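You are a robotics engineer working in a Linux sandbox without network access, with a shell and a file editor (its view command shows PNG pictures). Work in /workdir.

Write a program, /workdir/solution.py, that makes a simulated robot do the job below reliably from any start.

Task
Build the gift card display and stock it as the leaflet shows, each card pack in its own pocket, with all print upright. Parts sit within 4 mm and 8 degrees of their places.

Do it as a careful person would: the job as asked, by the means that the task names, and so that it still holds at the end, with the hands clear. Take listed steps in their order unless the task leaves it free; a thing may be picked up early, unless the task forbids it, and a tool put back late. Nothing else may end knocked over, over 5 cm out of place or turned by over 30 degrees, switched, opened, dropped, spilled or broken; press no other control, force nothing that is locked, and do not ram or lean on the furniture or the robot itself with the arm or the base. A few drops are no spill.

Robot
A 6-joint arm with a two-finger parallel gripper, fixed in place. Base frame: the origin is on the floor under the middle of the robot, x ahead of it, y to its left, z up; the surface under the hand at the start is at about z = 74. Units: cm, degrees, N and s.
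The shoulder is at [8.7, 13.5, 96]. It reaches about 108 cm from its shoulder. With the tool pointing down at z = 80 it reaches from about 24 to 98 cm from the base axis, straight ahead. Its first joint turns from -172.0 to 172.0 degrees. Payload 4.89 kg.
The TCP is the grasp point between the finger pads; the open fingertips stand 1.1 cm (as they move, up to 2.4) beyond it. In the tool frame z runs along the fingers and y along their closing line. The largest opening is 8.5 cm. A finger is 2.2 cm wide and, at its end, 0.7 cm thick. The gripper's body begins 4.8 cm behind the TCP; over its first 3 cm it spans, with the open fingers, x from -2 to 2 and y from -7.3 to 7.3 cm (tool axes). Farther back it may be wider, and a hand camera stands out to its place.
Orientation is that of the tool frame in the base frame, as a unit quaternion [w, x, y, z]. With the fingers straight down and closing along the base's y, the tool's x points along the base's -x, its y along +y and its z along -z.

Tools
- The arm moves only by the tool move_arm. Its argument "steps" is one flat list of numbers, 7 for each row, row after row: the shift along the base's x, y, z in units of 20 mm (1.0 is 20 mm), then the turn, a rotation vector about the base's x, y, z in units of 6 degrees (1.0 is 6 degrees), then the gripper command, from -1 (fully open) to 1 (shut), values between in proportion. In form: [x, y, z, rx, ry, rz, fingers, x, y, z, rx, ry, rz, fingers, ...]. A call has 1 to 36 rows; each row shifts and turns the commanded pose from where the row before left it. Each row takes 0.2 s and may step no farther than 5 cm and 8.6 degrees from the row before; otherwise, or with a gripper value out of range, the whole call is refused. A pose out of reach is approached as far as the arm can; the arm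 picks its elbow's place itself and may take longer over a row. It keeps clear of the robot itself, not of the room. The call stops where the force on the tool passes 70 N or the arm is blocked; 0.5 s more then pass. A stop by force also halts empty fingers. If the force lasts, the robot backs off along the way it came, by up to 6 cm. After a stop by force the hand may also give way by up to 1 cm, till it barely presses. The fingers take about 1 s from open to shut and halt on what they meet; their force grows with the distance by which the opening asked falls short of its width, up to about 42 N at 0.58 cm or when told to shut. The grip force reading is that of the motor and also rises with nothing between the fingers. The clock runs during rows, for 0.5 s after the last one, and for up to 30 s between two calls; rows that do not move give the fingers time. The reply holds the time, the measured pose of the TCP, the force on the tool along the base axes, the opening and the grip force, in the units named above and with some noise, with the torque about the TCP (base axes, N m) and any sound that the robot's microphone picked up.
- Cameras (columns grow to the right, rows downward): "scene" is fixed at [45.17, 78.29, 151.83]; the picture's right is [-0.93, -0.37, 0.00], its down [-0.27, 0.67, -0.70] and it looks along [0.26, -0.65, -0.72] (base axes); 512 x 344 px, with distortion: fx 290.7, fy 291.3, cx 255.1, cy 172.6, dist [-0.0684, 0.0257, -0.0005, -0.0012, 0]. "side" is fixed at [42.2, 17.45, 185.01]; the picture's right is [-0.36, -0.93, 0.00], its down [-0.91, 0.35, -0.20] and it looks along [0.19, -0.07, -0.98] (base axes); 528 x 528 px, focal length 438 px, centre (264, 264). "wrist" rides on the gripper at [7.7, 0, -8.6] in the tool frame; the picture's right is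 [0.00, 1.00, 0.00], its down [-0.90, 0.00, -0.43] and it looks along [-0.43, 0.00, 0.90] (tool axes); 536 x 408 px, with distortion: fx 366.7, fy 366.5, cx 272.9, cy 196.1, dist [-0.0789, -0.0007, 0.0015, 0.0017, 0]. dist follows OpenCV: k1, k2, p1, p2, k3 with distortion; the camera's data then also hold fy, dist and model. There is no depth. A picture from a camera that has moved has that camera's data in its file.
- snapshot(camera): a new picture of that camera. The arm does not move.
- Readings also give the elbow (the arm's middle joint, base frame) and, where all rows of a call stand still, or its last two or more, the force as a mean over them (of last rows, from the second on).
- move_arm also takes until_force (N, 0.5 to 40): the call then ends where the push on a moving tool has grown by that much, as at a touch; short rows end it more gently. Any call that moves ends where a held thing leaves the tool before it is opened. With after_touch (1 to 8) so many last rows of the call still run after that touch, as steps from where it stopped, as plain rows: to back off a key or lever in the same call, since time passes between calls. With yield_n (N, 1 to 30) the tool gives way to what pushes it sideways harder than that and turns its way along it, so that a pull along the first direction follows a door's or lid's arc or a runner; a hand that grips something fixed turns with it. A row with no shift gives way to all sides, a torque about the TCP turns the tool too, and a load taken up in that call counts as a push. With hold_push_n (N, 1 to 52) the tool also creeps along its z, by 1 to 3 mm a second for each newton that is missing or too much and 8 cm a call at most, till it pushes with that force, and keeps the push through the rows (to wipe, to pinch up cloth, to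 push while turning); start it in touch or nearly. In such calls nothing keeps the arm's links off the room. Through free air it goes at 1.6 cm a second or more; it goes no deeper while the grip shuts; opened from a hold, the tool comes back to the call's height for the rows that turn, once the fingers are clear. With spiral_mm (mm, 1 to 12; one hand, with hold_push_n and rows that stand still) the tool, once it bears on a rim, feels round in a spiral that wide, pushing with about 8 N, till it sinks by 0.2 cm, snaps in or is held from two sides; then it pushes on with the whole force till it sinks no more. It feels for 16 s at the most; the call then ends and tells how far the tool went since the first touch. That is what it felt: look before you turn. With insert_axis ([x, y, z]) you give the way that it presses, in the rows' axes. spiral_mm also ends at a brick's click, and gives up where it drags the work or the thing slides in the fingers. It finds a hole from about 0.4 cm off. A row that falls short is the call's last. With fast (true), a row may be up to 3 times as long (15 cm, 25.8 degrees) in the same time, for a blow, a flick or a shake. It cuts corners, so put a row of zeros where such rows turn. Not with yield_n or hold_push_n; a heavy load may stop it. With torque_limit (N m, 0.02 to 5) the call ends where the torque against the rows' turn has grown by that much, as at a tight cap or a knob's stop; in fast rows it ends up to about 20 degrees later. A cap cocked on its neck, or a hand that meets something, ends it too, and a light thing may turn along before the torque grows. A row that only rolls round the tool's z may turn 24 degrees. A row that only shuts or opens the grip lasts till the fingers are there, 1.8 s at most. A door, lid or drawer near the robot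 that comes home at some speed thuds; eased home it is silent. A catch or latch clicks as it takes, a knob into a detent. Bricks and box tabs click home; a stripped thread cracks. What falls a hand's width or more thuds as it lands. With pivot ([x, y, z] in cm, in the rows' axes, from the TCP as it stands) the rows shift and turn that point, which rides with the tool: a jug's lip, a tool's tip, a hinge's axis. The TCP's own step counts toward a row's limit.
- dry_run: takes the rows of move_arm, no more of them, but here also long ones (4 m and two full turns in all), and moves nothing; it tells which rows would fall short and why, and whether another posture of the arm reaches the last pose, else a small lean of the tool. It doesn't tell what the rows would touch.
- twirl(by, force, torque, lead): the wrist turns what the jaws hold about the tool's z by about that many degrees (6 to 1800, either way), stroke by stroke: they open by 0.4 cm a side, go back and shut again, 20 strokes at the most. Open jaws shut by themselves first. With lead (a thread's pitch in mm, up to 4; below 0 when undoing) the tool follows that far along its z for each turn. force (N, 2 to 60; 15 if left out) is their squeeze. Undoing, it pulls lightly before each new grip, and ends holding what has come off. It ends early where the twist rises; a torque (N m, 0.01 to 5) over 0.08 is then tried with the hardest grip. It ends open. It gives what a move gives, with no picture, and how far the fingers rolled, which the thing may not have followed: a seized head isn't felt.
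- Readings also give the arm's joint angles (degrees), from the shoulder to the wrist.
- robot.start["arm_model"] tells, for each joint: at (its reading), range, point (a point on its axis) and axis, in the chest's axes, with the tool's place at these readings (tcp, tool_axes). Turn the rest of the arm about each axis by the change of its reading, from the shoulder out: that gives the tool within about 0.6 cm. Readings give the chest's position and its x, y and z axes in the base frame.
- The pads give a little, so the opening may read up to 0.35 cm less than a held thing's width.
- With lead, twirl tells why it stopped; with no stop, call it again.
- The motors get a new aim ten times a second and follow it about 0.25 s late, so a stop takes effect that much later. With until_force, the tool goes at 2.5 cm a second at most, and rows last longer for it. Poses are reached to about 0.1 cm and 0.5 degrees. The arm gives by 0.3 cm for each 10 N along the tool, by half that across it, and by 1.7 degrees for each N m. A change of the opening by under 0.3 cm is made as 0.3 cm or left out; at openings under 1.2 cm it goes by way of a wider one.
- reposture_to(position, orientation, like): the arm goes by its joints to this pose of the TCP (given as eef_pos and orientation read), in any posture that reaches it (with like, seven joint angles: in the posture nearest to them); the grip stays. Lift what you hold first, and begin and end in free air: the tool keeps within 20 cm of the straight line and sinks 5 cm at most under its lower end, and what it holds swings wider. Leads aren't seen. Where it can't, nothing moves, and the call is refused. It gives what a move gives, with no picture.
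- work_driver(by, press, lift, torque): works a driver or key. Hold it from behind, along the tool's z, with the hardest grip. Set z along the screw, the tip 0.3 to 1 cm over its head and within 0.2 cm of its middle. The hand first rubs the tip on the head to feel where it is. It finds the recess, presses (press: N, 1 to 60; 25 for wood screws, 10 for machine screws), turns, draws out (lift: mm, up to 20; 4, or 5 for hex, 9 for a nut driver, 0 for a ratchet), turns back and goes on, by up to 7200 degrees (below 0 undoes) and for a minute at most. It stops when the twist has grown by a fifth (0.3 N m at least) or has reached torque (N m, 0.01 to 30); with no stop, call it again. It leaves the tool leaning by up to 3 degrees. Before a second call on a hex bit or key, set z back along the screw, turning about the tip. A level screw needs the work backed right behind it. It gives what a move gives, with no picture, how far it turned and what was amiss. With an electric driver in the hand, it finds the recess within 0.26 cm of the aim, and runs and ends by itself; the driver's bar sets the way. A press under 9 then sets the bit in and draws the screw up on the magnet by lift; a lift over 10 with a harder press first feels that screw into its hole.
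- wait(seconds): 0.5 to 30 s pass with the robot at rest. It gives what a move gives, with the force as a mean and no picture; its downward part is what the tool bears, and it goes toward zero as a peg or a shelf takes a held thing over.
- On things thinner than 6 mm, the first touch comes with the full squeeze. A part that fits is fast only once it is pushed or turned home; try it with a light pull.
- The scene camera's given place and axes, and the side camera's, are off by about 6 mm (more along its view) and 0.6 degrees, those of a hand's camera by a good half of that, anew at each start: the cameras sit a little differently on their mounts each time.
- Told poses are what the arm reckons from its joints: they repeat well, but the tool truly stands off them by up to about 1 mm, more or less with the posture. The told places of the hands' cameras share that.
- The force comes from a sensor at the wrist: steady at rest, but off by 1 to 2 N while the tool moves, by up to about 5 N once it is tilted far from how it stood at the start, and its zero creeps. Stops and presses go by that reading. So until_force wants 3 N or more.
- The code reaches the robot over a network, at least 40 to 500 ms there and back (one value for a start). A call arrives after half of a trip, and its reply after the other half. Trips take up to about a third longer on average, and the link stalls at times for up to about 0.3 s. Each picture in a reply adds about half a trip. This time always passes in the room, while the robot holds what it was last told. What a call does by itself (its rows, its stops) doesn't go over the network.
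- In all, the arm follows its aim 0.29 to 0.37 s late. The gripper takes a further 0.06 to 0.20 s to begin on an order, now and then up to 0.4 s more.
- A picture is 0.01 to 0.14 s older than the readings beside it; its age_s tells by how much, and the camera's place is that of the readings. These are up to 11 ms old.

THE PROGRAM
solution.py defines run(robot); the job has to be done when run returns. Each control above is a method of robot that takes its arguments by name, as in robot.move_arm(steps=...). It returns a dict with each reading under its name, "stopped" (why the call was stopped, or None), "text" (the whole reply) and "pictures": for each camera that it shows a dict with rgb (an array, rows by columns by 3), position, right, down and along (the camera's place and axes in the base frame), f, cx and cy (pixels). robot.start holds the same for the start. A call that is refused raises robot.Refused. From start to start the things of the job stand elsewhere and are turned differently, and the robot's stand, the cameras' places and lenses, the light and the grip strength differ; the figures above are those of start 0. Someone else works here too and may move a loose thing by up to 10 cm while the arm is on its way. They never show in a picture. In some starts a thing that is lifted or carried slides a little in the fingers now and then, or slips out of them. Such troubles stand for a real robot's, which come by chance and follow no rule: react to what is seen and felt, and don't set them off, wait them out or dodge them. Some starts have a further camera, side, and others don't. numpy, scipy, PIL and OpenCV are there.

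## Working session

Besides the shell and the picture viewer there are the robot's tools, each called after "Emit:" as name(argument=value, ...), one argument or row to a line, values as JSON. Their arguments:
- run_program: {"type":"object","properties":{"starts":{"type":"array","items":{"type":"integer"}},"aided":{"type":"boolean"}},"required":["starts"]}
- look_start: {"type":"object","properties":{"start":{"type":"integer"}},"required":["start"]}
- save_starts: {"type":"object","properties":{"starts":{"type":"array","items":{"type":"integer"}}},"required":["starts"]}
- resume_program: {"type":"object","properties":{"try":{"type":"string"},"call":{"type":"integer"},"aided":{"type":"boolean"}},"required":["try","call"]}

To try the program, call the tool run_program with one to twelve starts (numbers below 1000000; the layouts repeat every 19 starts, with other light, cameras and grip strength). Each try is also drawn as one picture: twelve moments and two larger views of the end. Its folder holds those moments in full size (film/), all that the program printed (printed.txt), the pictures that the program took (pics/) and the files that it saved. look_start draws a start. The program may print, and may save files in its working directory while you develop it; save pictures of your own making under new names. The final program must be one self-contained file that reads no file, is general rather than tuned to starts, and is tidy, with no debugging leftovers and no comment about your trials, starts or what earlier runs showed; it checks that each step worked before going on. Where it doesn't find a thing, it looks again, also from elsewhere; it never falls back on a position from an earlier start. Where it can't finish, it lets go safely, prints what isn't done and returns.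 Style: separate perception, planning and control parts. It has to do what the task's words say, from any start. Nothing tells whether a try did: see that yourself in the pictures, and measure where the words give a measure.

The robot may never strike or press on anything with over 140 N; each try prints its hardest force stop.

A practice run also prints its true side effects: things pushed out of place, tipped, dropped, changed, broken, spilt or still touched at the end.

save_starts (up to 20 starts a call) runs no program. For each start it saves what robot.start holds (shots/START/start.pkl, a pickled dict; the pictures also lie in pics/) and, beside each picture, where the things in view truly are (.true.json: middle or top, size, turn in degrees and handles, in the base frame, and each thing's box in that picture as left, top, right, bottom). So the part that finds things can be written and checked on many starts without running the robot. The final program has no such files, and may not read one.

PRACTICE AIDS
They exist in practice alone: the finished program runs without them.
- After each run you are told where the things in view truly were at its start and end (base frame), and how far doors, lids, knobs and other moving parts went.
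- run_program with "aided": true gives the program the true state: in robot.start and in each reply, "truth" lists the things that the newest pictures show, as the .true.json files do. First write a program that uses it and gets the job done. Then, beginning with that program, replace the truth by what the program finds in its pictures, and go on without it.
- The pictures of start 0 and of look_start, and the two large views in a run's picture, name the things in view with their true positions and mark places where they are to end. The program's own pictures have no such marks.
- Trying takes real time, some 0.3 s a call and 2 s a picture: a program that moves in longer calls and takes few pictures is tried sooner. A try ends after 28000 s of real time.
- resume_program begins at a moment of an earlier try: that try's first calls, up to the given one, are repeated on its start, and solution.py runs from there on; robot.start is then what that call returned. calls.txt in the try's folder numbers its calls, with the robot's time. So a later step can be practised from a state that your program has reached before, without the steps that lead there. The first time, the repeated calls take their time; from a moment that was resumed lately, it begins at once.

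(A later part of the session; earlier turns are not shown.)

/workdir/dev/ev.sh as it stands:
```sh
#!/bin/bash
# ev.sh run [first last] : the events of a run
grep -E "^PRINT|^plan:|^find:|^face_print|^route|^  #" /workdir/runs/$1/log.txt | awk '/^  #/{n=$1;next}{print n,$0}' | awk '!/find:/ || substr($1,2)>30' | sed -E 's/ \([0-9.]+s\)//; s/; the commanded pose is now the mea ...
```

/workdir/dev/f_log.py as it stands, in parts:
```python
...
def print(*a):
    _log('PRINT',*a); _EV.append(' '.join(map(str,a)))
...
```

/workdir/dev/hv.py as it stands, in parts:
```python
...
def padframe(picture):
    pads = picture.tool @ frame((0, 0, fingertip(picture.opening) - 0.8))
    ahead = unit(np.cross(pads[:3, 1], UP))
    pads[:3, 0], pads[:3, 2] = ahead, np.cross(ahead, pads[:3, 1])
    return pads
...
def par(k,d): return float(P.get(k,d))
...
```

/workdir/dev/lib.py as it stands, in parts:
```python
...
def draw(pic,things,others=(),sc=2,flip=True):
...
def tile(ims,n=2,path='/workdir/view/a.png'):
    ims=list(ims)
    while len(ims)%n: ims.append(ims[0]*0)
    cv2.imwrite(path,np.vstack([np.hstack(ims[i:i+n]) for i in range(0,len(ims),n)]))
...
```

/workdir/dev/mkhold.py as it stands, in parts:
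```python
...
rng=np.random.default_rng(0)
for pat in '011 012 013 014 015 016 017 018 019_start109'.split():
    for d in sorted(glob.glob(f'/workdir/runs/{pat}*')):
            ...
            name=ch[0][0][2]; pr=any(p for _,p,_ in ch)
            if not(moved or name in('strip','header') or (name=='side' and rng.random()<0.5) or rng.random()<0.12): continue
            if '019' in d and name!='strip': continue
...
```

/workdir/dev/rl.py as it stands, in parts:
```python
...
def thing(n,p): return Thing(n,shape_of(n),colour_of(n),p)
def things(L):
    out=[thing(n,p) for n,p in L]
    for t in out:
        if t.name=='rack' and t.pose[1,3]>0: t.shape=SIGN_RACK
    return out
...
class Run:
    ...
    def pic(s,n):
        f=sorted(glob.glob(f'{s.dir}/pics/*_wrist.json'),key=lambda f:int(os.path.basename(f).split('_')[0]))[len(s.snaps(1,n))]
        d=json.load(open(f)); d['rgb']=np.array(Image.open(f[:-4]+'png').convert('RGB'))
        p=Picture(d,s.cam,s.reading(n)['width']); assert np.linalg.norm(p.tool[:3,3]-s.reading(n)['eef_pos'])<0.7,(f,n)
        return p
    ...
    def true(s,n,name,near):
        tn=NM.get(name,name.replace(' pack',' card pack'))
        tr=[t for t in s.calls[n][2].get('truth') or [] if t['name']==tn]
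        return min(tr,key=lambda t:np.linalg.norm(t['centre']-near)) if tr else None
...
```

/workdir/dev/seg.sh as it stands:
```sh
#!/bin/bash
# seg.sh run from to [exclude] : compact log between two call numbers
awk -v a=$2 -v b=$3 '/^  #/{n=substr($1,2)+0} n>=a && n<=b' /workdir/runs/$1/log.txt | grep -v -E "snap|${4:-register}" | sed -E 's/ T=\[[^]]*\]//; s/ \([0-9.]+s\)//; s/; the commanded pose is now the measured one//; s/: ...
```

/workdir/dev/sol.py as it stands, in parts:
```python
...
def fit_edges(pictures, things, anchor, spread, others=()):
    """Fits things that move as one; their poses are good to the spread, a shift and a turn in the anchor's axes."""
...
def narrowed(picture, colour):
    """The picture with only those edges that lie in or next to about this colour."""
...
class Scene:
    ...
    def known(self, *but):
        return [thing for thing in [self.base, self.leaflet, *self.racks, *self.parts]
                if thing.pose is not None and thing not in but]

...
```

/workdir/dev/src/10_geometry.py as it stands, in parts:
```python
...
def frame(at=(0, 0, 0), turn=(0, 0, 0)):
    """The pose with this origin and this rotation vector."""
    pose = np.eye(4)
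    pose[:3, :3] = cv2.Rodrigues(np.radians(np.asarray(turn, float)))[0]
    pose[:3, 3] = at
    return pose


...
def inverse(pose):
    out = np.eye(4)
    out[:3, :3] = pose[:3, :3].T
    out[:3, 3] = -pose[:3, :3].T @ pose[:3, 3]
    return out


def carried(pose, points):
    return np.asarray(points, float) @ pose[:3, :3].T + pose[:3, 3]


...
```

Emit:
run_program(
  starts=[110,111,112,113,114,115,116,117,118,119],
  aided=true,
)

```text
start 110: the program ran to its end; ended at 860 s after 433 calls; force stops 0; side effects: none; picture: runs/020_start110/film.png
truly, at the start (base frame, cm): stepped side middle [75.5, -21.9, 81.9], turned -63.0 degrees; stepped side middle [80.0, -19.6, 81.9], turned -63.0 degrees; card shelf middle [48.9, 20.9, 75.6], turned -138.0 degrees; card shelf middle [68.2, 29.1, 75.6], turned -105.0 degrees; card shelf middle [76.4, 32.2, 75.6], turned -85.0 degrees; green card pack middle [53.7, -6.4, 76.7], turned -112.0 degrees; red card pack middle [61.4, -17.3, 76.7], turned -63.0 degrees; purple card pack middle [64.2, -45.5, 76.7], turned 105.0 degrees; pink card pack middle [88.1, 2.5, 76.7], turned 107.0 degrees; orange card pack middle [49.0, -16.2, 76.7], turned 16.0 degrees; blue card pack middle [55.7, -25.4, 76.7], turned 165.0 degrees; orange strip middle [83.7, 34.8, 76.8], turned -92.0 degrees; header sign middle [88.1, 34.7, 79.8], turned -92.0 degrees; display base middle [72.5, 2.0, 75.3], turned -90.0 degrees
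truly, at the end (base frame, cm): stepped side middle [73.3, 12.1, 82.1], turned 0.0 degrees; stepped side middle [73.3, -8.1, 82.1], turned 0.0 degrees; card shelf middle [67.8, 1.9, 78.8], turned -90.0 degrees; card shelf middle [72.6, 1.9, 82.0], turned 90.0 degrees; card shelf middle [77.4, 2.0, 85.2], turned -90.0 degrees; green card pack middle [67.7, 6.8, 81.1], turned 90.0 degrees; red card pack middle [67.8, -2.8, 81.1], turned -90.0 degrees; purple card pack middle [72.6, 6.7, 84.3], turned 90.0 degrees; pink card pack middle [72.6, -3.0, 84.3], turned -90.0 degrees; orange card pack middle [77.4, 6.8, 87.5], turned -90.0 degrees; blue card pack middle [77.4, -2.8, 87.5], turned 90.0 degrees; orange strip middle [64.1, 2.0, 77.0], turned -90.0 degrees; header sign middle [80.0, 2.0, 91.5], turned -90.0 degrees; display base middle [72.5, 2.0, 75.3], turned -90.0 degrees; side rack middle [77.7, -20.8, 75.0], turned -63.0 degrees
2 troubles; The display is built and stocked.

start 111: the program ran to its end; ended at 676 s after 348 calls; force stops 0; side effects: none; picture: runs/020_start111/film.png
truly, at the start (base frame, cm): stepped side middle [80.8, -22.7, 81.9], turned -103.0 degrees; stepped side middle [85.7, -23.8, 81.9], turned -103.0 degrees; card shelf middle [62.4, 48.0, 75.6], turned 111.0 degrees; card shelf middle [58.2, 23.1, 75.6], turned -90.0 degrees; card shelf middle [75.9, 33.2, 75.6], turned 84.0 degrees; green card pack middle [64.3, -25.6, 76.7], turned 78.0 degrees; red card pack middle [55.6, -10.9, 76.7], turned 99.0 degrees; purple card pack middle [47.3, -13.0, 76.7], turned 163.0 degrees; pink card pack middle [72.1, -32.1, 76.7], turned -52.0 degrees; orange card pack middle [86.2, 5.8, 76.7], turned -77.0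 degrees; blue card pack middle [72.1, -12.6, 76.7], turned 59.0 degrees; orange strip middle [87.1, 39.0, 76.8], turned -88.0 degrees; header sign middle [91.4, 39.1, 79.8], turned -88.0 degrees
truly, at the end (base frame, cm): stepped side middle [73.3, 17.1, 82.1], turned 0.0 degrees; stepped side middle [73.3, -3.1, 82.1], turned 0.0 degrees; card shelf middle [72.6, 7.0, 82.0], turned -90.0 degrees; card shelf middle [67.8, 6.9, 78.8], turned 90.0 degrees; card shelf middle [77.4, 6.9, 85.2], turned -90.0 degrees; green card pack middle [67.8, 11.7, 81.1], turned 91.0 degrees; red card pack middle [67.9, 2.1, 81.1], turned -90.0 degrees; purple card pack middle [72.7, 11.7, 84.3], turned -90.0 degrees; pink card pack middle [72.6, 2.0, 84.3], turned 90.0 degrees; orange card pack middle [77.5, 11.8, 87.5], turned -90.0 degrees; blue card pack middle [77.5, 2.1, 87.5], turned -90.0 degrees; orange strip middle [64.1, 7.0, 77.0], turned -90.0 degrees; header sign middle [80.1, 6.9, 91.5], turned -90.0 degrees; display base middle [72.5, 7.0, 75.3], turned -90.0 degrees
0 troubles; The display is built and stocked.

start 112: the program ran to its end; ended at 1338 s after 599 calls; force stops 0; side effects: none; picture: runs/020_start112/film.png
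truly, at the start (base frame, cm): stepped side middle [77.0, -41.9, 81.9], turned -108.0 degrees; stepped side middle [81.8, -43.5, 81.9], turned -108.0 degrees; card shelf middle [46.5, 10.4, 75.6], turned 94.0 degrees; card shelf middle [58.0, 16.9, 75.6], turned -95.0 degrees; card shelf middle [66.3, 16.3, 75.6], turned -101.0 degrees; green card pack middle [63.3, -33.4, 76.7], turned 148.0 degrees; red card pack middle [80.5, -3.2, 76.7], turned -89.0 degrees; purple card pack middle [41.9, -36.3, 76.7], turned -90.0 degrees; pink card pack middle [78.4, -26.8, 76.7], turned -171.0 degrees; orange card pack middle [46.0, -24.0, 76.7], turned 126.0 degrees; blue card pack middle [74.2, -56.0, 76.7], turned -175.0 degrees; orange strip middle [74.5, 19.9, 76.8], turned -85.0 degrees; header sign middle [78.8, 20.3, 79.8], turned -85.0 degrees; display base middle [62.5, -13.0, 75.3], turned -90.0 degrees; sign rack middle [76.7, 20.1, 75.0], turned -85.0 degrees
truly, at the end (base frame, cm): stepped side middle [63.3, -2.9, 82.1], turned 0.0 degrees; stepped side middle [63.3, -23.1, 82.1], turned 0.0 degrees; card shelf middle [57.8, -13.1, 78.8], turned 90.0 degrees; card shelf middle [62.6, -13.0, 82.0], turned 90.0 degrees; card shelf middle [67.4, -13.1, 85.2], turned -90.0 degrees; green card pack middle [57.8, -8.2, 81.1], turned 90.0 degrees; red card pack middle [57.9, -17.9, 81.1], turned -90.0 degrees; purple card pack middle [62.7, -8.3, 84.3], turned -90.0 degrees; pink card pack middle [62.7, -17.8, 84.3], turned 90.0 degrees; orange card pack middle [67.4, -8.3, 87.5], turned -89.0 degrees; blue card pack middle [67.4, -18.0, 87.5], turned 90.0 degrees; orange strip middle [54.1, -13.0, 77.0], turned -90.0 degrees; header sign middle [69.9, -13.0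, 91.5], turned -90.0 degrees; display base middle [62.5, -13.0, 75.3], turned -90.0 degrees
6 troubles; The display is built and stocked.

start 113: the program ran to its end; ended at 720 s after 353 calls; force stops 0; side effects: none; picture: runs/020_start113/film.png
truly, at the start (base frame, cm): stepped side middle [79.1, -19.6, 81.9], turned -106.0 degrees; stepped side middle [83.9, -20.9, 81.9], turned -106.0 degrees; card shelf middle [49.4, 5.9, 75.6], turned -70.0 degrees; card shelf middle [55.9, 45.9, 75.6], turned 66.0 degrees; card shelf middle [67.1, 32.6, 75.6], turned -103.0 degrees; green card pack middle [47.0, -8.7, 76.7], turned 13.0 degrees; red card pack middle [65.4, -29.0, 76.7], turned 167.0 degrees; purple card pack middle [82.5, 5.8, 76.7], turned -124.0 degrees; pink card pack middle [69.0, -21.1, 76.7], turned -171.0 degrees; orange card pack middle [58.0, -11.5, 76.7], turned 177.0 degrees; blue card pack middle [45.9, -15.9, 76.7], turned 178.0 degrees; orange strip middle [80.6, 39.2, 76.8], turned -102.0 degrees; header sign middle [84.8, 38.3, 79.8], turned -102.0 degrees; display base middle [67.5, 7.0, 75.3], turned -90.0 degrees; sign rack middle [82.8, 38.8, 75.0], turned -102.0 degrees
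truly, at the end (base frame, cm): stepped side middle [68.3, 17.1, 82.1], turned 0.0 degrees; stepped side middle [68.3, -3.1, 82.1], turned 0.0 degrees; card shelf middle [62.8, 7.0, 78.8], turned 90.0 degrees; card shelf middle [67.6, 6.9, 82.0], turned 90.0 degrees; card shelf middle [72.4, 6.9, 85.2], turned 90.0 degrees; green card pack middle [62.8, 11.8, 81.1], turned 90.0 degrees; red card pack middle [62.8, 2.1, 81.1], turned -90.0 degrees; purple card pack middle [67.7, 11.8, 84.3], turned 90.0 degrees; pink card pack middle [67.7, 2.0, 84.3], turned -90.0 degrees; orange card pack middle [72.3, 11.7, 87.5], turned -90.0 degrees; blue card pack middle [72.4, 2.1, 87.5], turned 90.0 degrees; orange strip middle [59.1, 7.0, 77.0], turned -90.0 degrees; header sign middle [75.1, 6.9, 91.5], turned -90.0 degrees; display base middle [67.5, 7.0, 75.3], turned -90.0 degrees
0 troubles; The display is built and stocked.

start 114: the program ran to its end; ended at 703 s after 361 calls; force stops 0; side effects: none; picture: runs/020_start114/film.png
truly, at the start (base frame, cm): stepped side middle [82.2, -21.1, 81.9], turned -90.0 degrees; stepped side middle [87.2, -21.1, 81.9], turned -90.0 degrees; card shelf middle [49.7, 15.5, 75.6], turned 137.0 degrees; card shelf middle [59.9, 42.7, 75.6], turned -89.0 degrees; card shelf middle [72.6, 38.7, 75.6], turned 127.0 degrees; green card pack middle [90.4, -7.6, 76.7], turned -47.0 degrees; red card pack middle [67.6, -25.5, 76.7], turned -79.0 degrees; purple card pack middle [71.5, -38.2, 76.7], turned 85.0 degrees; pink card pack middle [61.3, -27.4, 76.7], turned 122.0 degrees; orange card pack middle [79.1, -33.1, 76.7], turned -162.0 degrees; blue card pack middle [54.0, -14.4, 76.7], turned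 -13.0 degrees; orange strip middle [86.0, 38.3, 76.8], turned -90.0 degrees; header sign middle [90.3, 38.4, 79.8], turned -90.0 degrees
truly, at the end (base frame, cm): stepped side middle [73.3, 17.1, 82.1], turned 0.0 degrees; stepped side middle [73.3, -3.1, 82.1], turned 0.0 degrees; card shelf middle [67.7, 7.1, 78.8], turned 90.0 degrees; card shelf middle [72.5, 6.9, 82.0], turned -90.0 degrees; card shelf middle [77.4, 7.1, 85.2], turned -90.0 degrees; green card pack middle [67.8, 12.0, 81.1], turned -90.0 degrees; red card pack middle [67.7, 2.4, 81.1], turned -90.0 degrees; purple card pack middle [72.6, 11.8, 84.3], turned -90.0 degrees; pink card pack middle [72.5, 2.1, 84.3], turned -90.0 degrees; orange card pack middle [77.4, 11.8, 87.5], turned -90.0 degrees; blue card pack middle [77.4, 2.1, 87.5], turned 90.0 degrees; orange strip middle [64.1, 7.0, 77.0], turned -90.0 degrees; header sign middle [80.1, 7.0, 91.5], turned -90.0 degrees; display base middle [72.5, 7.0, 75.3], turned -90.0 degrees
0 troubles; The display is built and stocked.

start 115: the program ran to its end; ended at 840 s after 421 calls; force stops 0; side effects: none; picture: runs/020_start115/film.png
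truly, at the start (base frame, cm): stepped side middle [76.7, -25.8, 81.9], turned -99.0 degrees; stepped side middle [81.6, -26.6, 81.9], turned -99.0 degrees; card shelf middle [56.1, 10.0, 75.6], turned -100.0 degrees; card shelf middle [68.6, 29.0, 75.6], turned -87.0 degrees; card shelf middle [76.6, 24.4, 75.6], turned -100.0 degrees; green card pack middle [68.8, -42.8, 76.7], turned 151.0 degrees; red card pack middle [88.8, -2.4, 76.7], turned 76.0 degrees; purple card pack middle [55.4, -14.4, 76.7], turned -97.0 degrees; pink card pack middle [58.8, -37.0, 76.7], turned -112.0 degrees; orange card pack middle [69.0, -21.6, 76.7], turned -98.0 degrees; blue card pack middle [79.5, -45.8, 76.7], turned -122.0 degrees; orange strip middle [85.0, 23.3, 76.8], turned -98.0 degrees; header sign middle [89.2, 22.8, 79.8], turned -98.0 degrees; display base middle [72.5, -3.0, 75.3], turned -90.0 degrees; sign rack middle [87.2, 23.0, 75.0], turned -98.0 degrees; side rack middle [79.2, -26.2, 75.0], turned -99.0 degrees
truly, at the end (base frame, cm): stepped side middle [73.3, 7.1, 82.1], turned 0.0 degrees; stepped side middle [73.3, -13.1, 82.1], turned 0.0 degrees; card shelf middle [77.4, -2.9, 85.2], turned 90.0 degrees; card shelf middle [67.8, -3.1, 78.8], turned -90.0 degrees; card shelf middle [72.6, -3.1, 82.0], turned 90.0 degrees; green card pack middle [67.8, 1.8, 81.1], turned 90.0 degrees; red card pack middle [67.9, -7.8, 81.1], turned -90.0 degrees; purple card pack middle [72.6, 1.8, 84.3], turned 90.0 degrees; pink card pack middle [72.7, -7.9, 84.3], turned 90.0 degrees; orange card pack middle [77.4, 2.0, 87.5], turned 90.0 degrees; blue card pack middle [77.5, -7.7, 87.5], turned 90.0 degrees; orange strip middle [64.1, -3.0, 77.0], turned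 -90.0 degrees; header sign middle [80.1, -3.0, 91.5], turned -90.0 degrees; display base middle [72.5, -3.0, 75.3], turned -90.0 degrees; side rack middle [79.2, -26.2, 75.0], turned -99.0 degrees
2 troubles; The display is built and stocked.

start 116: the program ran to its end; ended at 877 s after 427 calls; force stops 0; side effects: none; picture: runs/020_start116/film.png
truly, at the start (base frame, cm): stepped side middle [91.0, -24.0, 81.9], turned -105.0 degrees; stepped side middle [95.8, -25.3, 81.9], turned -105.0 degrees; card shelf middle [55.1, 30.8, 75.6], turned -150.0 degrees; card shelf middle [60.1, 8.1, 75.6], turned -103.0 degrees; card shelf middle [73.1, 33.5, 75.6], turned -73.0 degrees; green card pack middle [78.0, -11.5, 76.7], turned -151.0 degrees; red card pack middle [93.4, 16.3, 76.7], turned -113.0 degrees; purple card pack middle [59.0, -8.8, 76.7], turned 122.0 degrees; pink card pack middle [77.3, -20.3, 76.7], turned 105.0 degrees; orange card pack middle [90.2, -9.3, 76.7], turned -98.0 degrees; blue card pack middle [49.2, -27.4, 76.7], turned 98.0 degrees; orange strip middle [90.4, 39.7, 76.8], turned -86.0 degrees; header sign middle [94.7, 40.0, 79.8], turned -86.0 degrees
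truly, at the end (base frame, cm): stepped side middle [78.3, 17.1, 82.1], turned 0.0 degrees; stepped side middle [78.3, -3.1, 82.1], turned 0.0 degrees; card shelf middle [77.6, 6.9, 82.0], turned 90.0 degrees; card shelf middle [72.8, 7.1, 78.8], turned -90.0 degrees; card shelf middle [82.4, 7.0, 85.2], turned 90.0 degrees; green card pack middle [72.8, 12.0, 81.1], turned 90.0 degrees; red card pack middle [72.8, 2.4, 81.1], turned 90.0 degrees; purple card pack middle [77.6, 11.8, 84.3], turned 90.0 degrees; pink card pack middle [77.6, 2.1, 84.3], turned 90.0 degrees; orange card pack middle [82.4, 11.8, 87.5], turned -90.0 degrees; blue card pack middle [82.3, 2.3, 87.5], turned 90.0 degrees; orange strip middle [69.1, 7.0, 77.0], turned -90.0 degrees; header sign middle [85.1, 6.8, 91.5], turned -90.0 degrees; display base middle [77.5, 7.0, 75.3], turned -90.0 degrees
2 troubles; The display is built and stocked.

start 117: the program ran to its end; ended at 758 s after 368 calls; force stops 0; side effects: none; picture: runs/020_start117/film.png
truly, at the start (base frame, cm): stepped side middle [70.6, -42.4, 81.9], turned -73.0 degrees; stepped side middle [75.4, -40.9, 81.9], turned -73.0 degrees; card shelf middle [40.2, 16.3, 75.6], turned -98.0 degrees; card shelf middle [55.0, 16.0, 75.6], turned -125.0 degrees; card shelf middle [66.0, 20.5, 75.6], turned -89.0 degrees; green card pack middle [62.3, -30.9, 76.7], turned 123.0 degrees; red card pack middle [91.2, -35.7, 76.7], turned 79.0 degrees; purple card pack middle [76.6, -21.3, 76.7], turned 78.0 degrees; pink card pack middle [32.9, -36.6, 76.7], turned 136.0 degrees; orange card pack middle [53.1, -34.6, 76.7], turned 3.0 degrees; blue card pack middle [60.9, -53.2, 76.7], turned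 -28.0 degrees; orange strip middle [73.2, 18.6, 76.8], turned -73.0 degrees; header sign middle [77.3, 19.9, 79.8], turned -73.0 degrees; sign rack middle [75.4, 19.3, 75.0], turned -73.0 degrees; display base middle [62.5, -8.0, 75.3], turned -90.0 degrees
truly, at the end (base frame, cm): stepped side middle [63.3, 2.1, 82.1], turned 0.0 degrees; stepped side middle [63.3, -18.1, 82.1], turned 0.0 degrees; card shelf middle [57.8, -8.1, 78.8], turned 90.0 degrees; card shelf middle [62.6, -7.9, 82.0], turned -90.0 degrees; card shelf middle [67.4, -8.1, 85.2], turned -90.0 degrees; green card pack middle [57.8, -3.2, 81.1], turned 90.0 degrees; red card pack middle [57.8, -13.0, 81.1], turned 90.0 degrees; purple card pack middle [62.5, -3.0, 84.3], turned -90.0 degrees; pink card pack middle [62.6, -12.8, 84.3], turned 90.0 degrees; orange card pack middle [67.3, -3.2, 87.5], turned -90.0 degrees; blue card pack middle [67.4, -12.8, 87.5], turned -89.0 degrees; orange strip middle [54.1, -8.0, 77.0], turned -90.0 degrees; header sign middle [70.1, -8.0, 91.5], turned -90.0 degrees; display base middle [62.5, -8.0, 75.3], turned -90.0 degrees
0 troubles; The display is built and stocked.

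start 118: the program ran to its end; ended at 969 s after 422 calls; force stops 0; side effects: none; picture: runs/020_start118/film.png
truly, at the start (base frame, cm): stepped side middle [90.9, -39.3, 81.9], turned -84.0 degrees; stepped side middle [95.9, -38.7, 81.9], turned -84.0 degrees; card shelf middle [56.9, 24.2, 75.6], turned 67.0 degrees; card shelf middle [73.0, 25.3, 75.6], turned 92.0 degrees; card shelf middle [82.8, 17.5, 75.6], turned -93.0 degrees; green card pack middle [56.0, -29.0, 76.7], turned 98.0 degrees; red card pack middle [73.9, -37.5, 76.7], turned 4.0 degrees; purple card pack middle [94.1, -10.6, 76.7], turned -16.0 degrees; pink card pack middle [76.6, -51.8, 76.7], turned -107.0 degrees; orange card pack middle [71.6, -27.9, 76.7], turned -128.0 degrees; blue card pack middle [61.0, -42.1, 76.7], turned -4.0 degrees; orange strip middle [90.2, 19.9, 76.8], turned -96.0 degrees; header sign middle [94.5, 19.4, 79.8], turned -96.0 degrees
truly, at the end (base frame, cm): stepped side middle [78.3, 2.1, 82.1], turned 0.0 degrees; stepped side middle [78.3, -18.1, 82.1], turned 0.0 degrees; card shelf middle [72.8, -7.9, 78.8], turned -90.0 degrees; card shelf middle [77.6, -8.0, 82.0], turned 90.0 degrees; card shelf middle [82.4, -8.1, 85.2], turned 90.0 degrees; green card pack middle [72.8, -3.0, 81.1], turned 90.0 degrees; red card pack middle [72.9, -12.7, 81.1], turned -90.0 degrees; purple card pack middle [77.6, -3.1, 84.3], turned -90.0 degrees; pink card pack middle [77.6, -12.9, 84.3], turned 90.0 degrees; orange card pack middle [82.4, -3.4, 87.5], turned 90.0 degrees; blue card pack middle [82.4, -12.9, 87.5], turned -90.0 degrees; orange strip middle [69.1, -8.0, 77.0], turned -90.0 degrees; header sign middle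 [85.1, -8.1, 91.5], turned -90.0 degrees; display base middle [77.5, -8.0, 75.3], turned -90.0 degrees
2 troubles; The display is built and stocked.

start 119: the program ran to its end; ended at 668 s after 354 calls; force stops 0; side effects: none; picture: runs/020_start119/film.png
truly, at the start (base frame, cm): stepped side middle [62.7, -21.9, 81.9], turned -104.0 degrees; stepped side middle [67.6, -23.1, 81.9], turned -104.0 degrees; card shelf middle [48.9, 38.4, 75.6], turned -113.0 degrees; card shelf middle [59.0, 32.9, 75.6], turned -92.0 degrees; card shelf middle [65.6, 35.4, 75.6], turned -97.0 degrees; green card pack middle [48.1, -32.6, 76.7], turned 155.0 degrees; red card pack middle [48.0, 10.6, 76.7], turned -50.0 degrees; purple card pack middle [58.8, -42.1, 76.7], turned 61.0 degrees; pink card pack middle [75.7, -35.9, 76.7], turned -61.0 degrees; orange card pack middle [67.6, -43.2, 76.7], turned -136.0 degrees; blue card pack middle [45.0, -6.9, 76.7], turned 107.0 degrees; orange strip middle [72.0, 33.8, 76.8], turned -92.0 degrees; header sign middle [76.4, 33.6, 79.8], turned -92.0 degrees; display base middle [62.5, 2.0, 75.3], turned -90.0 degrees; side rack middle [65.1, -22.5, 75.0], turned -104.0 degrees
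truly, at the end (base frame, cm): stepped side middle [63.3, 12.1, 82.1], turned 0.0 degrees; stepped side middle [63.3, -8.1, 82.1], turned 0.0 degrees; card shelf middle [57.8, 1.9, 78.8], turned 90.0 degrees; card shelf middle [62.6, 1.9, 82.0], turned 90.0 degrees; card shelf middle [67.4, 2.1, 85.2], turned -90.0 degrees; green card pack middle [57.8, 6.6, 81.1], turned -90.0 degrees; red card pack middle [57.8, -3.0, 81.1], turned 90.0 degrees; purple card pack middle [62.7, 6.7, 84.3], turned 90.0 degrees; pink card pack middle [62.6, -2.9, 84.3], turned 90.0 degrees; orange card pack middle [67.4, 6.8, 87.5], turned -90.0 degrees; blue card pack middle [67.4, -2.7, 87.5], turned 90.0 degrees; orange strip middle [54.1, 2.0, 77.0], turned -90.0 degrees; header sign middle [70.1, 2.0, 91.5], turned -90.0 degrees; display base middle [62.5, 2.0, 75.3], turned -90.0 degrees; side rack middle [65.1, -22.5, 75.0], turned -104.0 degrees; leaflet middle [84.2, -6.9, 87.3], turned -92.0 degrees
0 troubles; The display is built and stocked.
```

```bash
cd /workdir/dev; for s in 110 115 116 118; do echo == $s; ./ev.sh 020_start$s | grep -v -E "^#[0-9]+ plan: .*tilt [0-4] .*roll 0$" ; done; echo == 112; ./ev.sh 020_start112 | cut -c1-110
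```

```text
== 110
#84 PRINT the shelf has moved.
#252 PRINT the arm stopped on its way: stopped in row 15: the held thing left the tool.
#263 face_print: pink up [-0. 1. 0.]
#263 plan: pink -> free spot tilt 30 tips [-0. -0. -2.7 87.7 23.5 23.5] roll 0
#295 plan: pink -> pink tilt 45 tips [-2.6 0. -3.8 0. 45. 0. ] roll 0
#433 PRINT The display is built and stocked.
== 115
#36 PRINT the arm stopped on its way: stopped in row 4: the held thing left the tool.
#47 find: side at [76.6 -25.7 81.9] up [0. 0. 1.] sup 0.8 weak 0.8 n10
#47 plan: side -> left side tilt 15 tips [-1.6 0. -7.9 0. -15. 0. ] roll 0
#108 PRINT the arm stopped on its way: stopped in row 7: the held thing left the tool.
#166 plan: shelf -> free spot tilt 45 tips [-3.3 -0.2 -2. 84.9 35.1 35.1] roll 0
#193 plan: shelf -> shelf 3 tilt 60 tips [-0. 0. -1.2 -46.5 0. -173.8] roll 0
#421 PRINT The display is built and stocked.
== 116
#49 plan: side -> right side tilt 0 tips [-1.6 0. -7.9 0. 0. 0. ] roll -6
#276 PRINT the arm stopped on its way: stopped in row 4: the held thing left the tool.
#314 plan: header -> header tilt 30 tips [-6.7 0. -7.2 -46.5 0. -173.8] roll 0
#346 PRINT the header is not in its seat.
#385 plan: strip -> strip tilt 1 tips [-2. 0. -3.7 -0. -0. -180. ] roll 2
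#427 PRINT The display is built and stocked.
== 118
#26 plan: side -> left side tilt 15 tips [-1.6 0. -7.9 0. -15. 0. ] roll 0
#52 plan: side -> right side tilt 45 tips [-1.6 0. -7.9 0. -45. 0. ] roll 0
#260 PRINT the arm stopped on its way: stopped in row 16: the held thing left the tool.
#271 face_print: green up [-0. 1. -0.]
#271 plan: green -> free spot tilt 45 tips [-0. 0.2 -2.7 84.9 35.1 35.1] roll 0
#281 PRINT the arm stopped on its way: stopped in row 4: the held thing left the tool.
#292 face_print: green up [0. 1. -0.]
#292 plan: green -> free spot tilt 45 tips [-0. 0.2 -2.7 -41.7 -100.8 100.8] roll 0
#319 plan: green -> green tilt 45 tips [2.6 0. -3.8 0. -45. 0. ] roll 0
#422 PRINT The display is built and stocked.
== 112
#26 plan: side -> left side tilt 0 tips [-1.6 0. -7.9 0. 0. 0. ] roll 0
#49 plan: side -> right side tilt 0 tips [-1.6 0. -7.9 0. 0. 0. ] roll 0
#79 plan: shelf -> shelf 1 tilt 0 tips [-0. 0. -1.2 -0. -0. -180. ] roll 0
#103 plan: shelf -> shelf 2 tilt 0 tips [-0. 0. -1.2 0. 0. 0. ] roll 0
#144 plan: shelf -> shelf 3 tilt 0 tips [-0. 0. -1.2 0. 0. 0. ] roll 0
#168 plan: orange -> orange tilt 0 tips [-0. 0. -3.8 0. 0. 0. ] roll 0
#194 plan: blue -> blue tilt 0 tips [-0. 0. -3.8 -0. -0. -180. ] roll 0
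#217 plan: purple -> purple tilt 0 tips [-0. 0. -3.8 -0. -0. -180. ] roll 0
#227 PRINT the arm stopped on its way: stopped in row 4: the held thing left the tool.
#238 face_print: purple up [-0. 1. -0.]
#238 plan: purple -> free spot tilt 45 tips [-0. 0.2 -2.7 -41.7 -100.8 100.8] roll 0
#266 plan: purple -> purple tilt 45 tips [2.6 0. -3.8 0. -45. 0. ] roll 0
#278 PRINT the hand has no room at the purple.
#303 find: purple at [36.9 -41.2 78.3] up [-1. -0. 0.] sup 0.9 weak 0.9 n11
#303 face_print: purple up [-1. -0. 0.]
#303 plan: purple -> purple tilt 45 tips [2.6 0. -3.8 0. -45. 0. ] roll 0
#326 plan: pink -> pink tilt 0 tips [-0. 0. -3.8 -0. -0. -180. ] roll 0
#336 PRINT the arm stopped on its way: stopped in row 7: the held thing left the tool.
#347 find: pink at [76.2 -24.9 76.2 ] up [0.3 0.9 -0. ] sup 0.8 weak 0.7 n43
#347 face_print: pink up [0.3 0.9 -0. ]
#347 plan: pink -> free spot tilt 11 tips [-0. -0. -2.7 87.7 23.5 23.5] roll 16
#356 PRINT the pink is not in the grip.
#366 plan: pink -> free spot tilt 11 tips [-0. -0. -2.7 -29.5 110.4 -110.4 ] roll -22
#375 PRINT the pink is not in the grip.
#385 plan: pink -> free spot tilt 11 tips [-0. -0. -2.7 87.7 23.5 23.5] roll 16
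#394 PRINT the pink is not in the grip.
#404 find: pink at [79.5 -18.7 74.8] up [0. 1. 0.] sup 0.8 weak 0.8 n7
#404 face_print: pink up [0. 1. 0.]
#404 plan: pink -> free spot tilt 0 tips [-0. -0.5 -2.7 0. -127.2 127.2] roll 0
#437 plan: pink -> free spot tilt 45 tips [-0. 0.2 -2.7 -41.7 -100.8 100.8] roll 0
#466 plan: pink -> pink tilt 45 tips [2.6 0. -3.8 68.8 -0. -166.3 ] roll 0
#489 plan: green -> green tilt 0 tips [-0. 0. -3.8 -0. -0. -180. ] roll 0
#511 plan: red -> red tilt 0 tips [-0. 0. -3.8 -0. -0. -180. ] roll 0
#536 plan: header -> header tilt 2 tips [5.2 0. -7.6 0. 0. 0. ] roll 0
#564 plan: strip -> strip tilt 3 tips [2. 0. -3.7 0. 0. 0. ] roll 0
#599 PRINT The display is built and stocked.
```

```bash
cd /workdir/dev; ./seg.sh 020_start116 320 358 zzz | grep -v -E "^ #[0-9]+ 1r" | cut -c1-150; echo; ./seg.sh 020_start112 266 280 zzz;  ./seg.sh 020_start112 347 356 zzz
```

```text
 #320 11r 8 p=[95.01, 32.17, 83.93] F=[0.9, -1.5, 0.5] w=2.43 
 #321 2r p=[95.05, 32.2, 83.85] F=[1.8, -1.2, -0.1] w=0.38 
 #322 8r p=[95.07, 32.23, 86.25] F=[0.7, -1.1, -1.0] w=0.38 
hold_in: header True [0.06 0.07 -0.03 0.34 -0.02 -0.44] sup 0.79 weak 0.81 of 41 n8
take: hold [2.04 -0.07 -11.99 46.77 0.69 173.47]
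plan_drop: hover 3.8 rel 0.0 open 1.3 back 5.5
 #324 24r p=[85.04, -0.91, 101.66] F=[0.9, -1.1, 0.4] w=0.38 
hold_in: header True [0.12 0 -0.39 0.01 -0.76 0.01] sup 0.65 weak 0.68 of 44 n76
register: True [-0.04 -0.08 0.02 -0.02 0.03 0 ] sup 0.80 weak 0.79 of 487 n1
measure: part-seat [0.19 0.02 5.74 -0.2 -0.81 -0.19]
plan_drop: hover 3.8 rel 0.0 open 1.3 back 5.5
 #326 7r 8 p=[85.07, -0.86, 99.84] F=[0.8, -1.5, 0.0] w=0.38 
 #327 3r 8 p=[85.03, -0.76, 99.82] F=[1.1, -1.4, 0.0] w=0.38 
 #328 3r 8 p=[85.04, -0.82, 99.81] F=[1.0, -1.4, -0.2] w=0.38 
hold_in: header False [0. 0 0. 0 0. 0.] sup 0.59 weak 0.60 of 40 n76
register: True [0.01 0.02 -0.01 0.02 0.01 -0.03] sup 0.78 weak 0.76 of 465 n1
measure: part-seat [-0.11 -0.01 4.01 0.17 -0.1 -0.07]
 #335 14r 15 p=[85.0, -0.86, 96.64] F=[1.5, -1.6, 1.0] w=0.38 stopped in row 14 FORCE; the commanded pose now lies on the row's line, as far
hold_in: header True [0 -0.02 0 -0.03 0 0. ] sup 0.73 weak 0.74 of 40 n76
register: True [-0.03 -0.02 0 -0.02 0 0.09] sup 0.72 weak 0.70 of 477 n1
measure: part-seat [0.02 0.06 0.84 0.25 0.14 -0.34]
 #337 2r p=[85.0, -0.87, 96.64] F=[0.7, -1.3, 0.3] w=1.28 
 #338 12r 12 p=[85.0, -3.65, 101.25] F=[0.6, -0.9, 0.1] w=1.28 
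put: ok
 #340 2r p=[85.01, -3.64, 101.25] F=[0.7, -0.7, -0.1] w=8.48 
 #341 19r p=[67.22, 7.02, 103.53] F=[0.0, -0.3, 0.6] w=8.48 
register: True [0.05 0.06 -0.01 -0.02 -0.01 -0.01] sup 0.85 weak 0.84 of 759 n1
find_at: == header [0.48 0.03 0.74 1.14 -3.44 0.04] sup 0.87 weak 0.87 of 27 n26
 #343 10r p=[70.59, -1.9, 103.55] F=[0.0, -0.2, 0.6] w=8.48 
 #345 17r p=[70.61, 16.03, 103.55] F=[-0.5, -0.3, 0.7] w=8.48 
register: True [0.03 -0.05 0.03 -0.13 -0.08 -0.09] sup 0.82 weak 0.75 of 1544 n1
find_at: == header [0.49 0.01 0.68 0.63 -3.51 0.12] sup 0.85 weak 0.77 of 116 n26
PRINT Looking again, as the header is not in its seat.
 #348 2r p=[70.6, 16.03, 103.55] F=[-0.4, -0.4, 0.8] w=8.48 
 #349 10r p=[63.46, 7.02, 97.78] F=[0.2, -0.5, 0.3] w=8.48 
register: True [-0.02 0.05 -0.07 0.04 0.05 0.1 ] sup 0.87 weak 0.86 of 695 n1
 #351 16r p=[82.97, -4.69, 104.81] F=[-0.5, -0.6, 0.4] w=8.48 
 #353 13r p=[73.37, 5.77, 104.75] F=[-0.4, -1.3, 0.7] w=8.48 
 #355 13r p=[81.06, 17.8, 104.72] F=[-0.7, -1.1, 1.0] w=8.48 
refit: rack True [-0.07 0.01 -0.04 0 0 -0.2 ] sup 0.81 weak 0.75 of 104 n1
plan: header -> header tilt 4 tips [5.2 0 -7.6 0 0. 0 ] roll 0 open 2.4 back 4.0 lift 3.0
 #357 6r p=[84.93, 12.75, 104.57] F=[-1.1, -0.4, 0.6] w=8.48 
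refit: header True [-0.29 0.02 0.17 -0.47 -2.11 -0.09] sup 0.93 weak 0.95 of 68 n1

refit: purple pack True [-0.03 0.03 -0.02 0.18 -0.01 -0.01] sup 0.89 weak 0.86 of 188 n1
plan: purple pack -> purple pack tilt 45 tips [2.6 0 -3.8 0 -45. 0 ] roll 0 open 3.6 back 3.5 lift 1.3
 #267 31r p=[41.82, -36.3, 88.04] F=[1.6, -0.6, 3.4] w=8.5 
refit: purple pack True [0.02 -0.1 0.01 -0.16 0 0 ] sup 0.90 weak 0.83 of 49 n1
 #269 2r p=[41.82, -36.31, 88.05] F=[1.7, -0.3, 3.2] w=3.57 
 #270 12r 8 p=[39.87, -38.3, 85.1] F=[1.6, -0.4, 2.9] w=3.57 
refit: purple pack True [0 -0.01 -0.04 0.03 0 -0.01] sup 0.82 weak 0.65 of 49 n1
 #272 8r 8 p=[38.05, -40.04, 82.62] F=[1.0, 0.0, 3.2] w=3.57 
 #273 2r p=[38.05, -40.04, 82.61] F=[1.0, 0.0, 2.9] w=1.61 
 #274 6r p=[38.02, -40.06, 83.9] F=[1.3, -0.5, 1.3] w=1.61 
hold_in: purple pack True [0.23 -0.04 -0.27 0.02 4.8 0 ] sup 0.91 weak 0.97 of 22 n80
take: hold [-0.94 -0.04 -7.34 0.02 49.82 -0.01]
plan_drop: hover 2.5 rel 0.6 open 2.3 back 3.0
 #276 35r p=[62.51, -3.31, 95.5] F=[1.7, -0.5, 1.2] w=1.61 
 #277 5r p=[62.67, -3.36, 91.81] F=[1.8, -0.7, 1.2] w=1.61 
hold_in: purple pack True [-0.66 -0.02 -0.43 -0.02 8.12 0 ] sup 0.71 weak 0.71 of 19 n76
register: True [-0.05 -0.02 -0.01 0.09 -0.04 0.29] sup 0.66 weak 0.57 of 505 n1
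refit: shelf True [0.12 0.02 0.04 0 0.03 0.16] sup 0.86 weak 0.77 of 78 n1
measure: part-seat [-0.63 0.09 4.31 0.34 8.15 -0.69]
plan_drop TROUBLE the hand has no room at the purple pack
put TROUBLE the hand has no room at the purple pack
PRINT Looking again, as the hand has no room at the purple pack.
 #279 2r p=[62.66, -3.36, 91.82] F=[1.8, -0.7, 1.2] w=1.61 
plan_drop: hover 1.0 rel 0.0 open 3.2 back 3.0
 #280 31r p=[37.62, -40.32, 99.48] F=[1.6, 0.2, 2.0] w=1.61 
find_at: == pink pack None sup 0.52 weak 0.53 of 42 n26
find: pink pack at [76.2 -24.91 76.2 ] up [0.32 0.95 0 ] sup 0.87 weak 0.77 of 174 n43
refit: rack True [0.06 0.09 0 0 0 -0.13] sup 0.60 weak 0.62 of 17 n1
face_print: pink pack up [0.32 0.95 0 ]
plan: pink pack -> free spot tilt 11 tips [0 0 -2.7 87.75 23.51 23.51] roll 16 open 8.0 back 3.0 lift 1.3
 #348 22r p=[74.19, -27.0, 87.74] F=[1.9, 1.2, 0.6] w=8.5 
refit: pink pack True [0.05 0.01 0.1 0.35 0.14 0.34] sup 0.95 weak 0.98 of 42 n1
 #350 2r p=[74.19, -27.0, 87.75] F=[1.6, 1.1, 0.7] w=8.12 
 #351 17r 8 p=[75.05, -25.88, 81.1] F=[1.4, 0.9, 0.7] w=8.12 
refit: pink pack True [0 0.02 0.04 0.88 0.03 0.1 ] sup 0.94 weak 0.97 of 45 n1
 #353 7r 8 p=[75.79, -25.1, 78.07] F=[1.7, 0.9, -0.3] w=8.12 
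 #354 2r p=[75.78, -25.12, 78.08] F=[1.9, 0.8, 0.4] w=5.71 
 #355 2r p=[75.79, -25.13, 78.08] F=[1.8, 0.9, -0.2] w=8.05 
 #356 7r 12 p=[75.13, -25.83, 80.97] F=[1.6, 1.4, -0.3] w=8.05 
take TROUBLE the pink pack is not in the grip
PRINT Looking again, as the pink pack is not in the grip.
```

```bash
cd /workdir/dev; cat > t32.py <<'E'
from hs import *
R=Run(sys.argv[1]); ims=[]
for n in map(int,sys.argv[2:]):
    f=next(f for f in R.fits if f[0]==n and f[1] in('hold','refit')); pic=R.pic(n); oth=things(f[4])
    th=thing(f[2],f[3]); t=R.true(n,f[2],th.middle); print(n,th.middle,th.heights,t and (t['centre'],t['foot_top_z']))
    for p in (f[7],f[3]): ims.append(draw(pic,[thing(f[2],p)],oth)[100:700,330:740])
tile(ims,4)
E
OMP_NUM_THREADS=1 python t32.py 020_start112 275 278
```

```text
275 [ 35.746 -42.391  79.204] (np.float64(0.71727604095922), np.float64(9.69042786598122)) ([36.0, -42.0, 79.6], [75.3, 83.9])
278 [62.59  -8.137 88.626] (np.float64(11.353543355042888), np.float64(17.898784667926932)) ([62.7, -7.8, 89.1], [86.4, 91.8])
```

View /workdir/view/a.png

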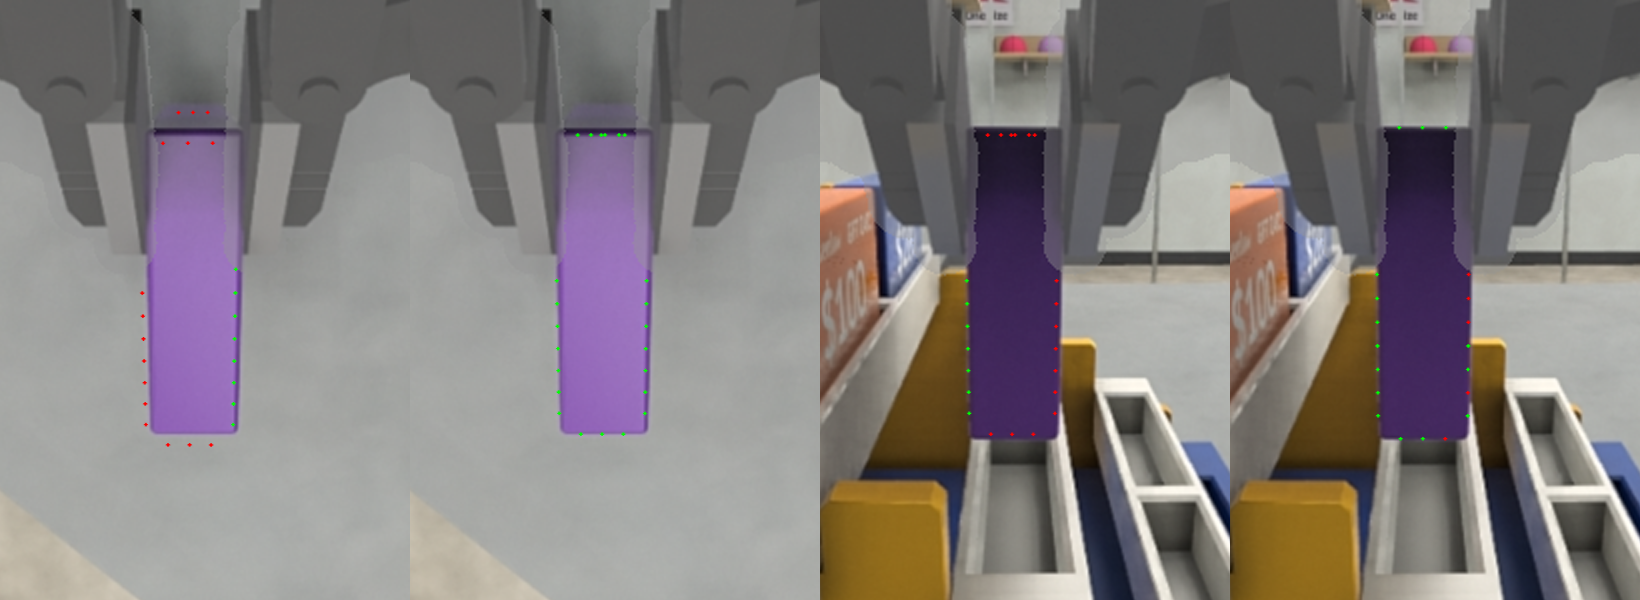

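```bash
cd /workdir/dev; sed -i "s/018 019_start109'/018 019_start109 020'/; s/if not(moved or name in('strip','header') or/if '012_start40' in d and 'pink' in name: continue\n            tilted=angle_between(tool(R.reading(ch[0][0][0]))[:3,2],-UP)>20\n            if not(moved or tilted or (name in('strip','header') and ('020' not in d or rng.random()<0.5)) or/" mkhold.py; sed -i "s/rng.random()<0.12/rng.random()<0.06/; s/name=='side' and rng.random()<0.5/name=='side' and rng.random()<0.3/" mkhold.py; OMP_NUM_THREADS=1 python mkhold.py
cat >> hv.py <<'E'
def v3(self, picture, part, fresh=False, pressed=False, eased=False):
    picture, pads = narrowed(picture, part.colour), padframe(picture)
    across, lean = (0.15, 0.6) if fresh else (0.02, 0.08)
    still = 0.08 if fresh else 0.02, across, 0.06, lean, 0.2, lean
    slid, pivoted = (par('fx',0.25) if fresh else 0.08, across, 0.3, lean, 0.2, lean), (0.05, across, 0.15, lean, 2.0, lean)
    lever, slides = carried(inverse(pads) @ part.pose, part.shape.balance)[0], np.arange(0, 2.2, 0.3)
    if fresh or abs(lever) < 1.2:
        likely = [(slide, 0, slid) for slide in slides[1-int(fresh):]]
    else:
        likely = [(0.1, np.sign(lever) * pivot, pivoted) for pivot in (1.5, 4, 7)]
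    forced, best = itertools.product(slides, np.arange(-16, 17, 4), [pivoted]), (0.0, None)
    for extra, cases, enough in ((0,[(0, 0, still), *likely], np.inf), (0 if pressed else par('ex',0),forced, 1.15 if pressed else par('en2',0.95))):
        for slide, pivot, spread in cases if best[0] < enough else ():
            trial = replace(part, pose=pads @ frame((0, 0, -slide), (0, pivot, 0)) @ inverse(pads) @ part.pose)
            fit = fit_edges([picture], [trial], pads, spread, self.known(part))
            doubt = extra + 0.06 * slide + 0.003 * abs(pivot) + {still: 0, slid: 0.07, pivoted: 0.12}[spread]
            merit = fit.merit - doubt * np.clip(30 / (fit.expected + 1), 1, 2)
            if fit.support > 0.6 and merit > best[0]:
                best = merit, fit.motion @ trial.pose
    if best[1] is not None:
        part.pose = best[1]
    return best[1] is not None
E
f(){ grep -v 019_ | sed -E 's/ +/ /g; s/\[ /[/g' | cut -c1-130; }; echo src; OMP_NUM_THREADS=1 python evhold.py src | f;  echo v3; P=ex=0.1 OMP_NUM_THREADS=1 python evhold.py v3 | f
```

```text
196 901
src
011_start44 n pack 258-(0.1,0.1,3) 264-(0.1,0.1,3) 271P(0.1,0.1,3) 273A(0.1,0.1,3) 275-(0.1,0.1,3) 12
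011_start46 d pack 294-(0.1,0.3,7) 300-(0.0,0.2,7) 307-(0.1,0.3,7) 3
012_start40 d pack 1436P(-0.3,-0.6,6) 1
012_start46 d pack 601F(0.2,0.1,3) 604-(0.1,0.2,-4) 608-(0.2,0.2,-4) 612P(0.1,0.2,-4) 4
012_start46 header 635-(-0.1,0.5,0) 1
012_start52 k pack 504-(0.2,0.1,-7) 507-(0.2,0.3,-7) 509-(0.2,0.1,-7) 511-(0.1,0.1,-3) 514-(0.1,0.2,-4) 5
012_start52 k pack 543F(-0.1,0.1,-4) 545-(-0.1,0.1,-4) 547-(-0.1,0.1,-4) 554P(0.3,0.2,4) 556A(-0.0,0.1,-3) 9
016_start59 side 69-(-0.3,0.2,-6) 1
016_start61 side 88-(0.1,0.2,-6) 90-(0.0,0.2,-6) 92-(0.1,0.2,6) 99-(0.0,0.1,4) 101-(0.0,0.2,6) 7
016_start63 n pack 246-(-0.2,0.2,3) 249-(-0.2,0.2,3) 252P(-0.2,0.2,3) 3
016_start65 header 342-(-0.1,0.4,-2) 1
016_start73 d pack 376-(0.1,-0.3,-3) 1
020_start110 k pack 311-(0.2,-0.5,7) 320A(0.1,0.1,-2) 322-(0.0,0.1,-2) 3
020_start112 e pack 278-(-0.4,0.4,8) 1
020_start112 k pack 477-(0.3,-0.3,3) 480-(0.2,-0.3,-2) 2
020_start116 header 331-(0.1,1.4,-0) 336P(0.1,1.3,-0) 2
020_start116 header 368F(0.4,-0.9,8) 370-(0.7,-0.1,-5) 376-(0.2,-0.2,2) 379-(0.8,1.6,-1) 4
020_start116 strip 402-(0.1,-0.3,-3) 1
side 174 rms [0.06 0.137 1.221]
shelf 76 rms [0.077 0.182 0.156]
pack 206 rms [0.118 0.129 2.008]
header 134 rms [0.134 0.26 0.892]
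strip 142 rms [0.053 0.119 0.377]
time 0.2669811524217539 unseen 3
v3
012_start40 d pack 1436P(-0.3,-0.6,6) 1
012_start52 k pack 504-(0.2,0.1,-7) 507-(0.2,0.3,-7) 509-(0.2,0.1,-7) 511-(0.1,0.1,-3) 514-(0.1,0.2,-4) 5
012_start52 k pack 565A(-0.0,-0.3,-2) 568-(-0.0,-0.3,2) 2
016_start59 side 69-(-0.3,0.2,-6) 1
016_start61 side 88-(0.1,0.2,-6) 90-(0.0,0.2,-6) 92-(0.1,0.2,6) 99-(0.0,0.1,4) 101-(0.0,0.2,6) 7
016_start63 n pack 246-(-0.2,0.2,3) 249-(-0.2,0.2,3) 252P(-0.2,0.2,3) 3
016_start65 header 342-(-0.1,0.4,-2) 1
016_start73 d pack 376-(0.1,-0.3,-3) 378-(0.2,-0.3,-3) 2
020_start110 k pack 311-(0.2,-0.5,7) 320A(0.1,0.1,-2) 322-(0.0,0.1,-2) 3
020_start112 e pack 278-(-0.4,0.4,7) 1
020_start112 e pack 315-(-0.2,0.2,4) 317-(-0.1,0.2,7) 320-(-0.1,0.2,8) 3
020_start112 k pack 477-(0.3,-0.3,3) 480-(0.2,-0.3,-2) 483-(0.3,-0.3,-3) 3
020_start116 header 331-(0.1,2.9,6) 336P(0.1,2.9,7) 2
020_start116 header 368F(1.3,0.4,2) 370-(0.9,0.6,-7) 376-(1.0,3.4,-1) 379-(1.3,4.3,6) 4
020_start116 strip 402-(0.1,-0.3,-3) 1
side 174 rms [0.06 0.137 1.221]
shelf 76 rms [0.077 0.182 0.156]
pack 206 rms [0.109 0.13 1.607]
header 134 rms [0.212 0.601 1.196]
strip 142 rms [0.054 0.123 0.408]
time 0.24608360880466143 unseen 4
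```

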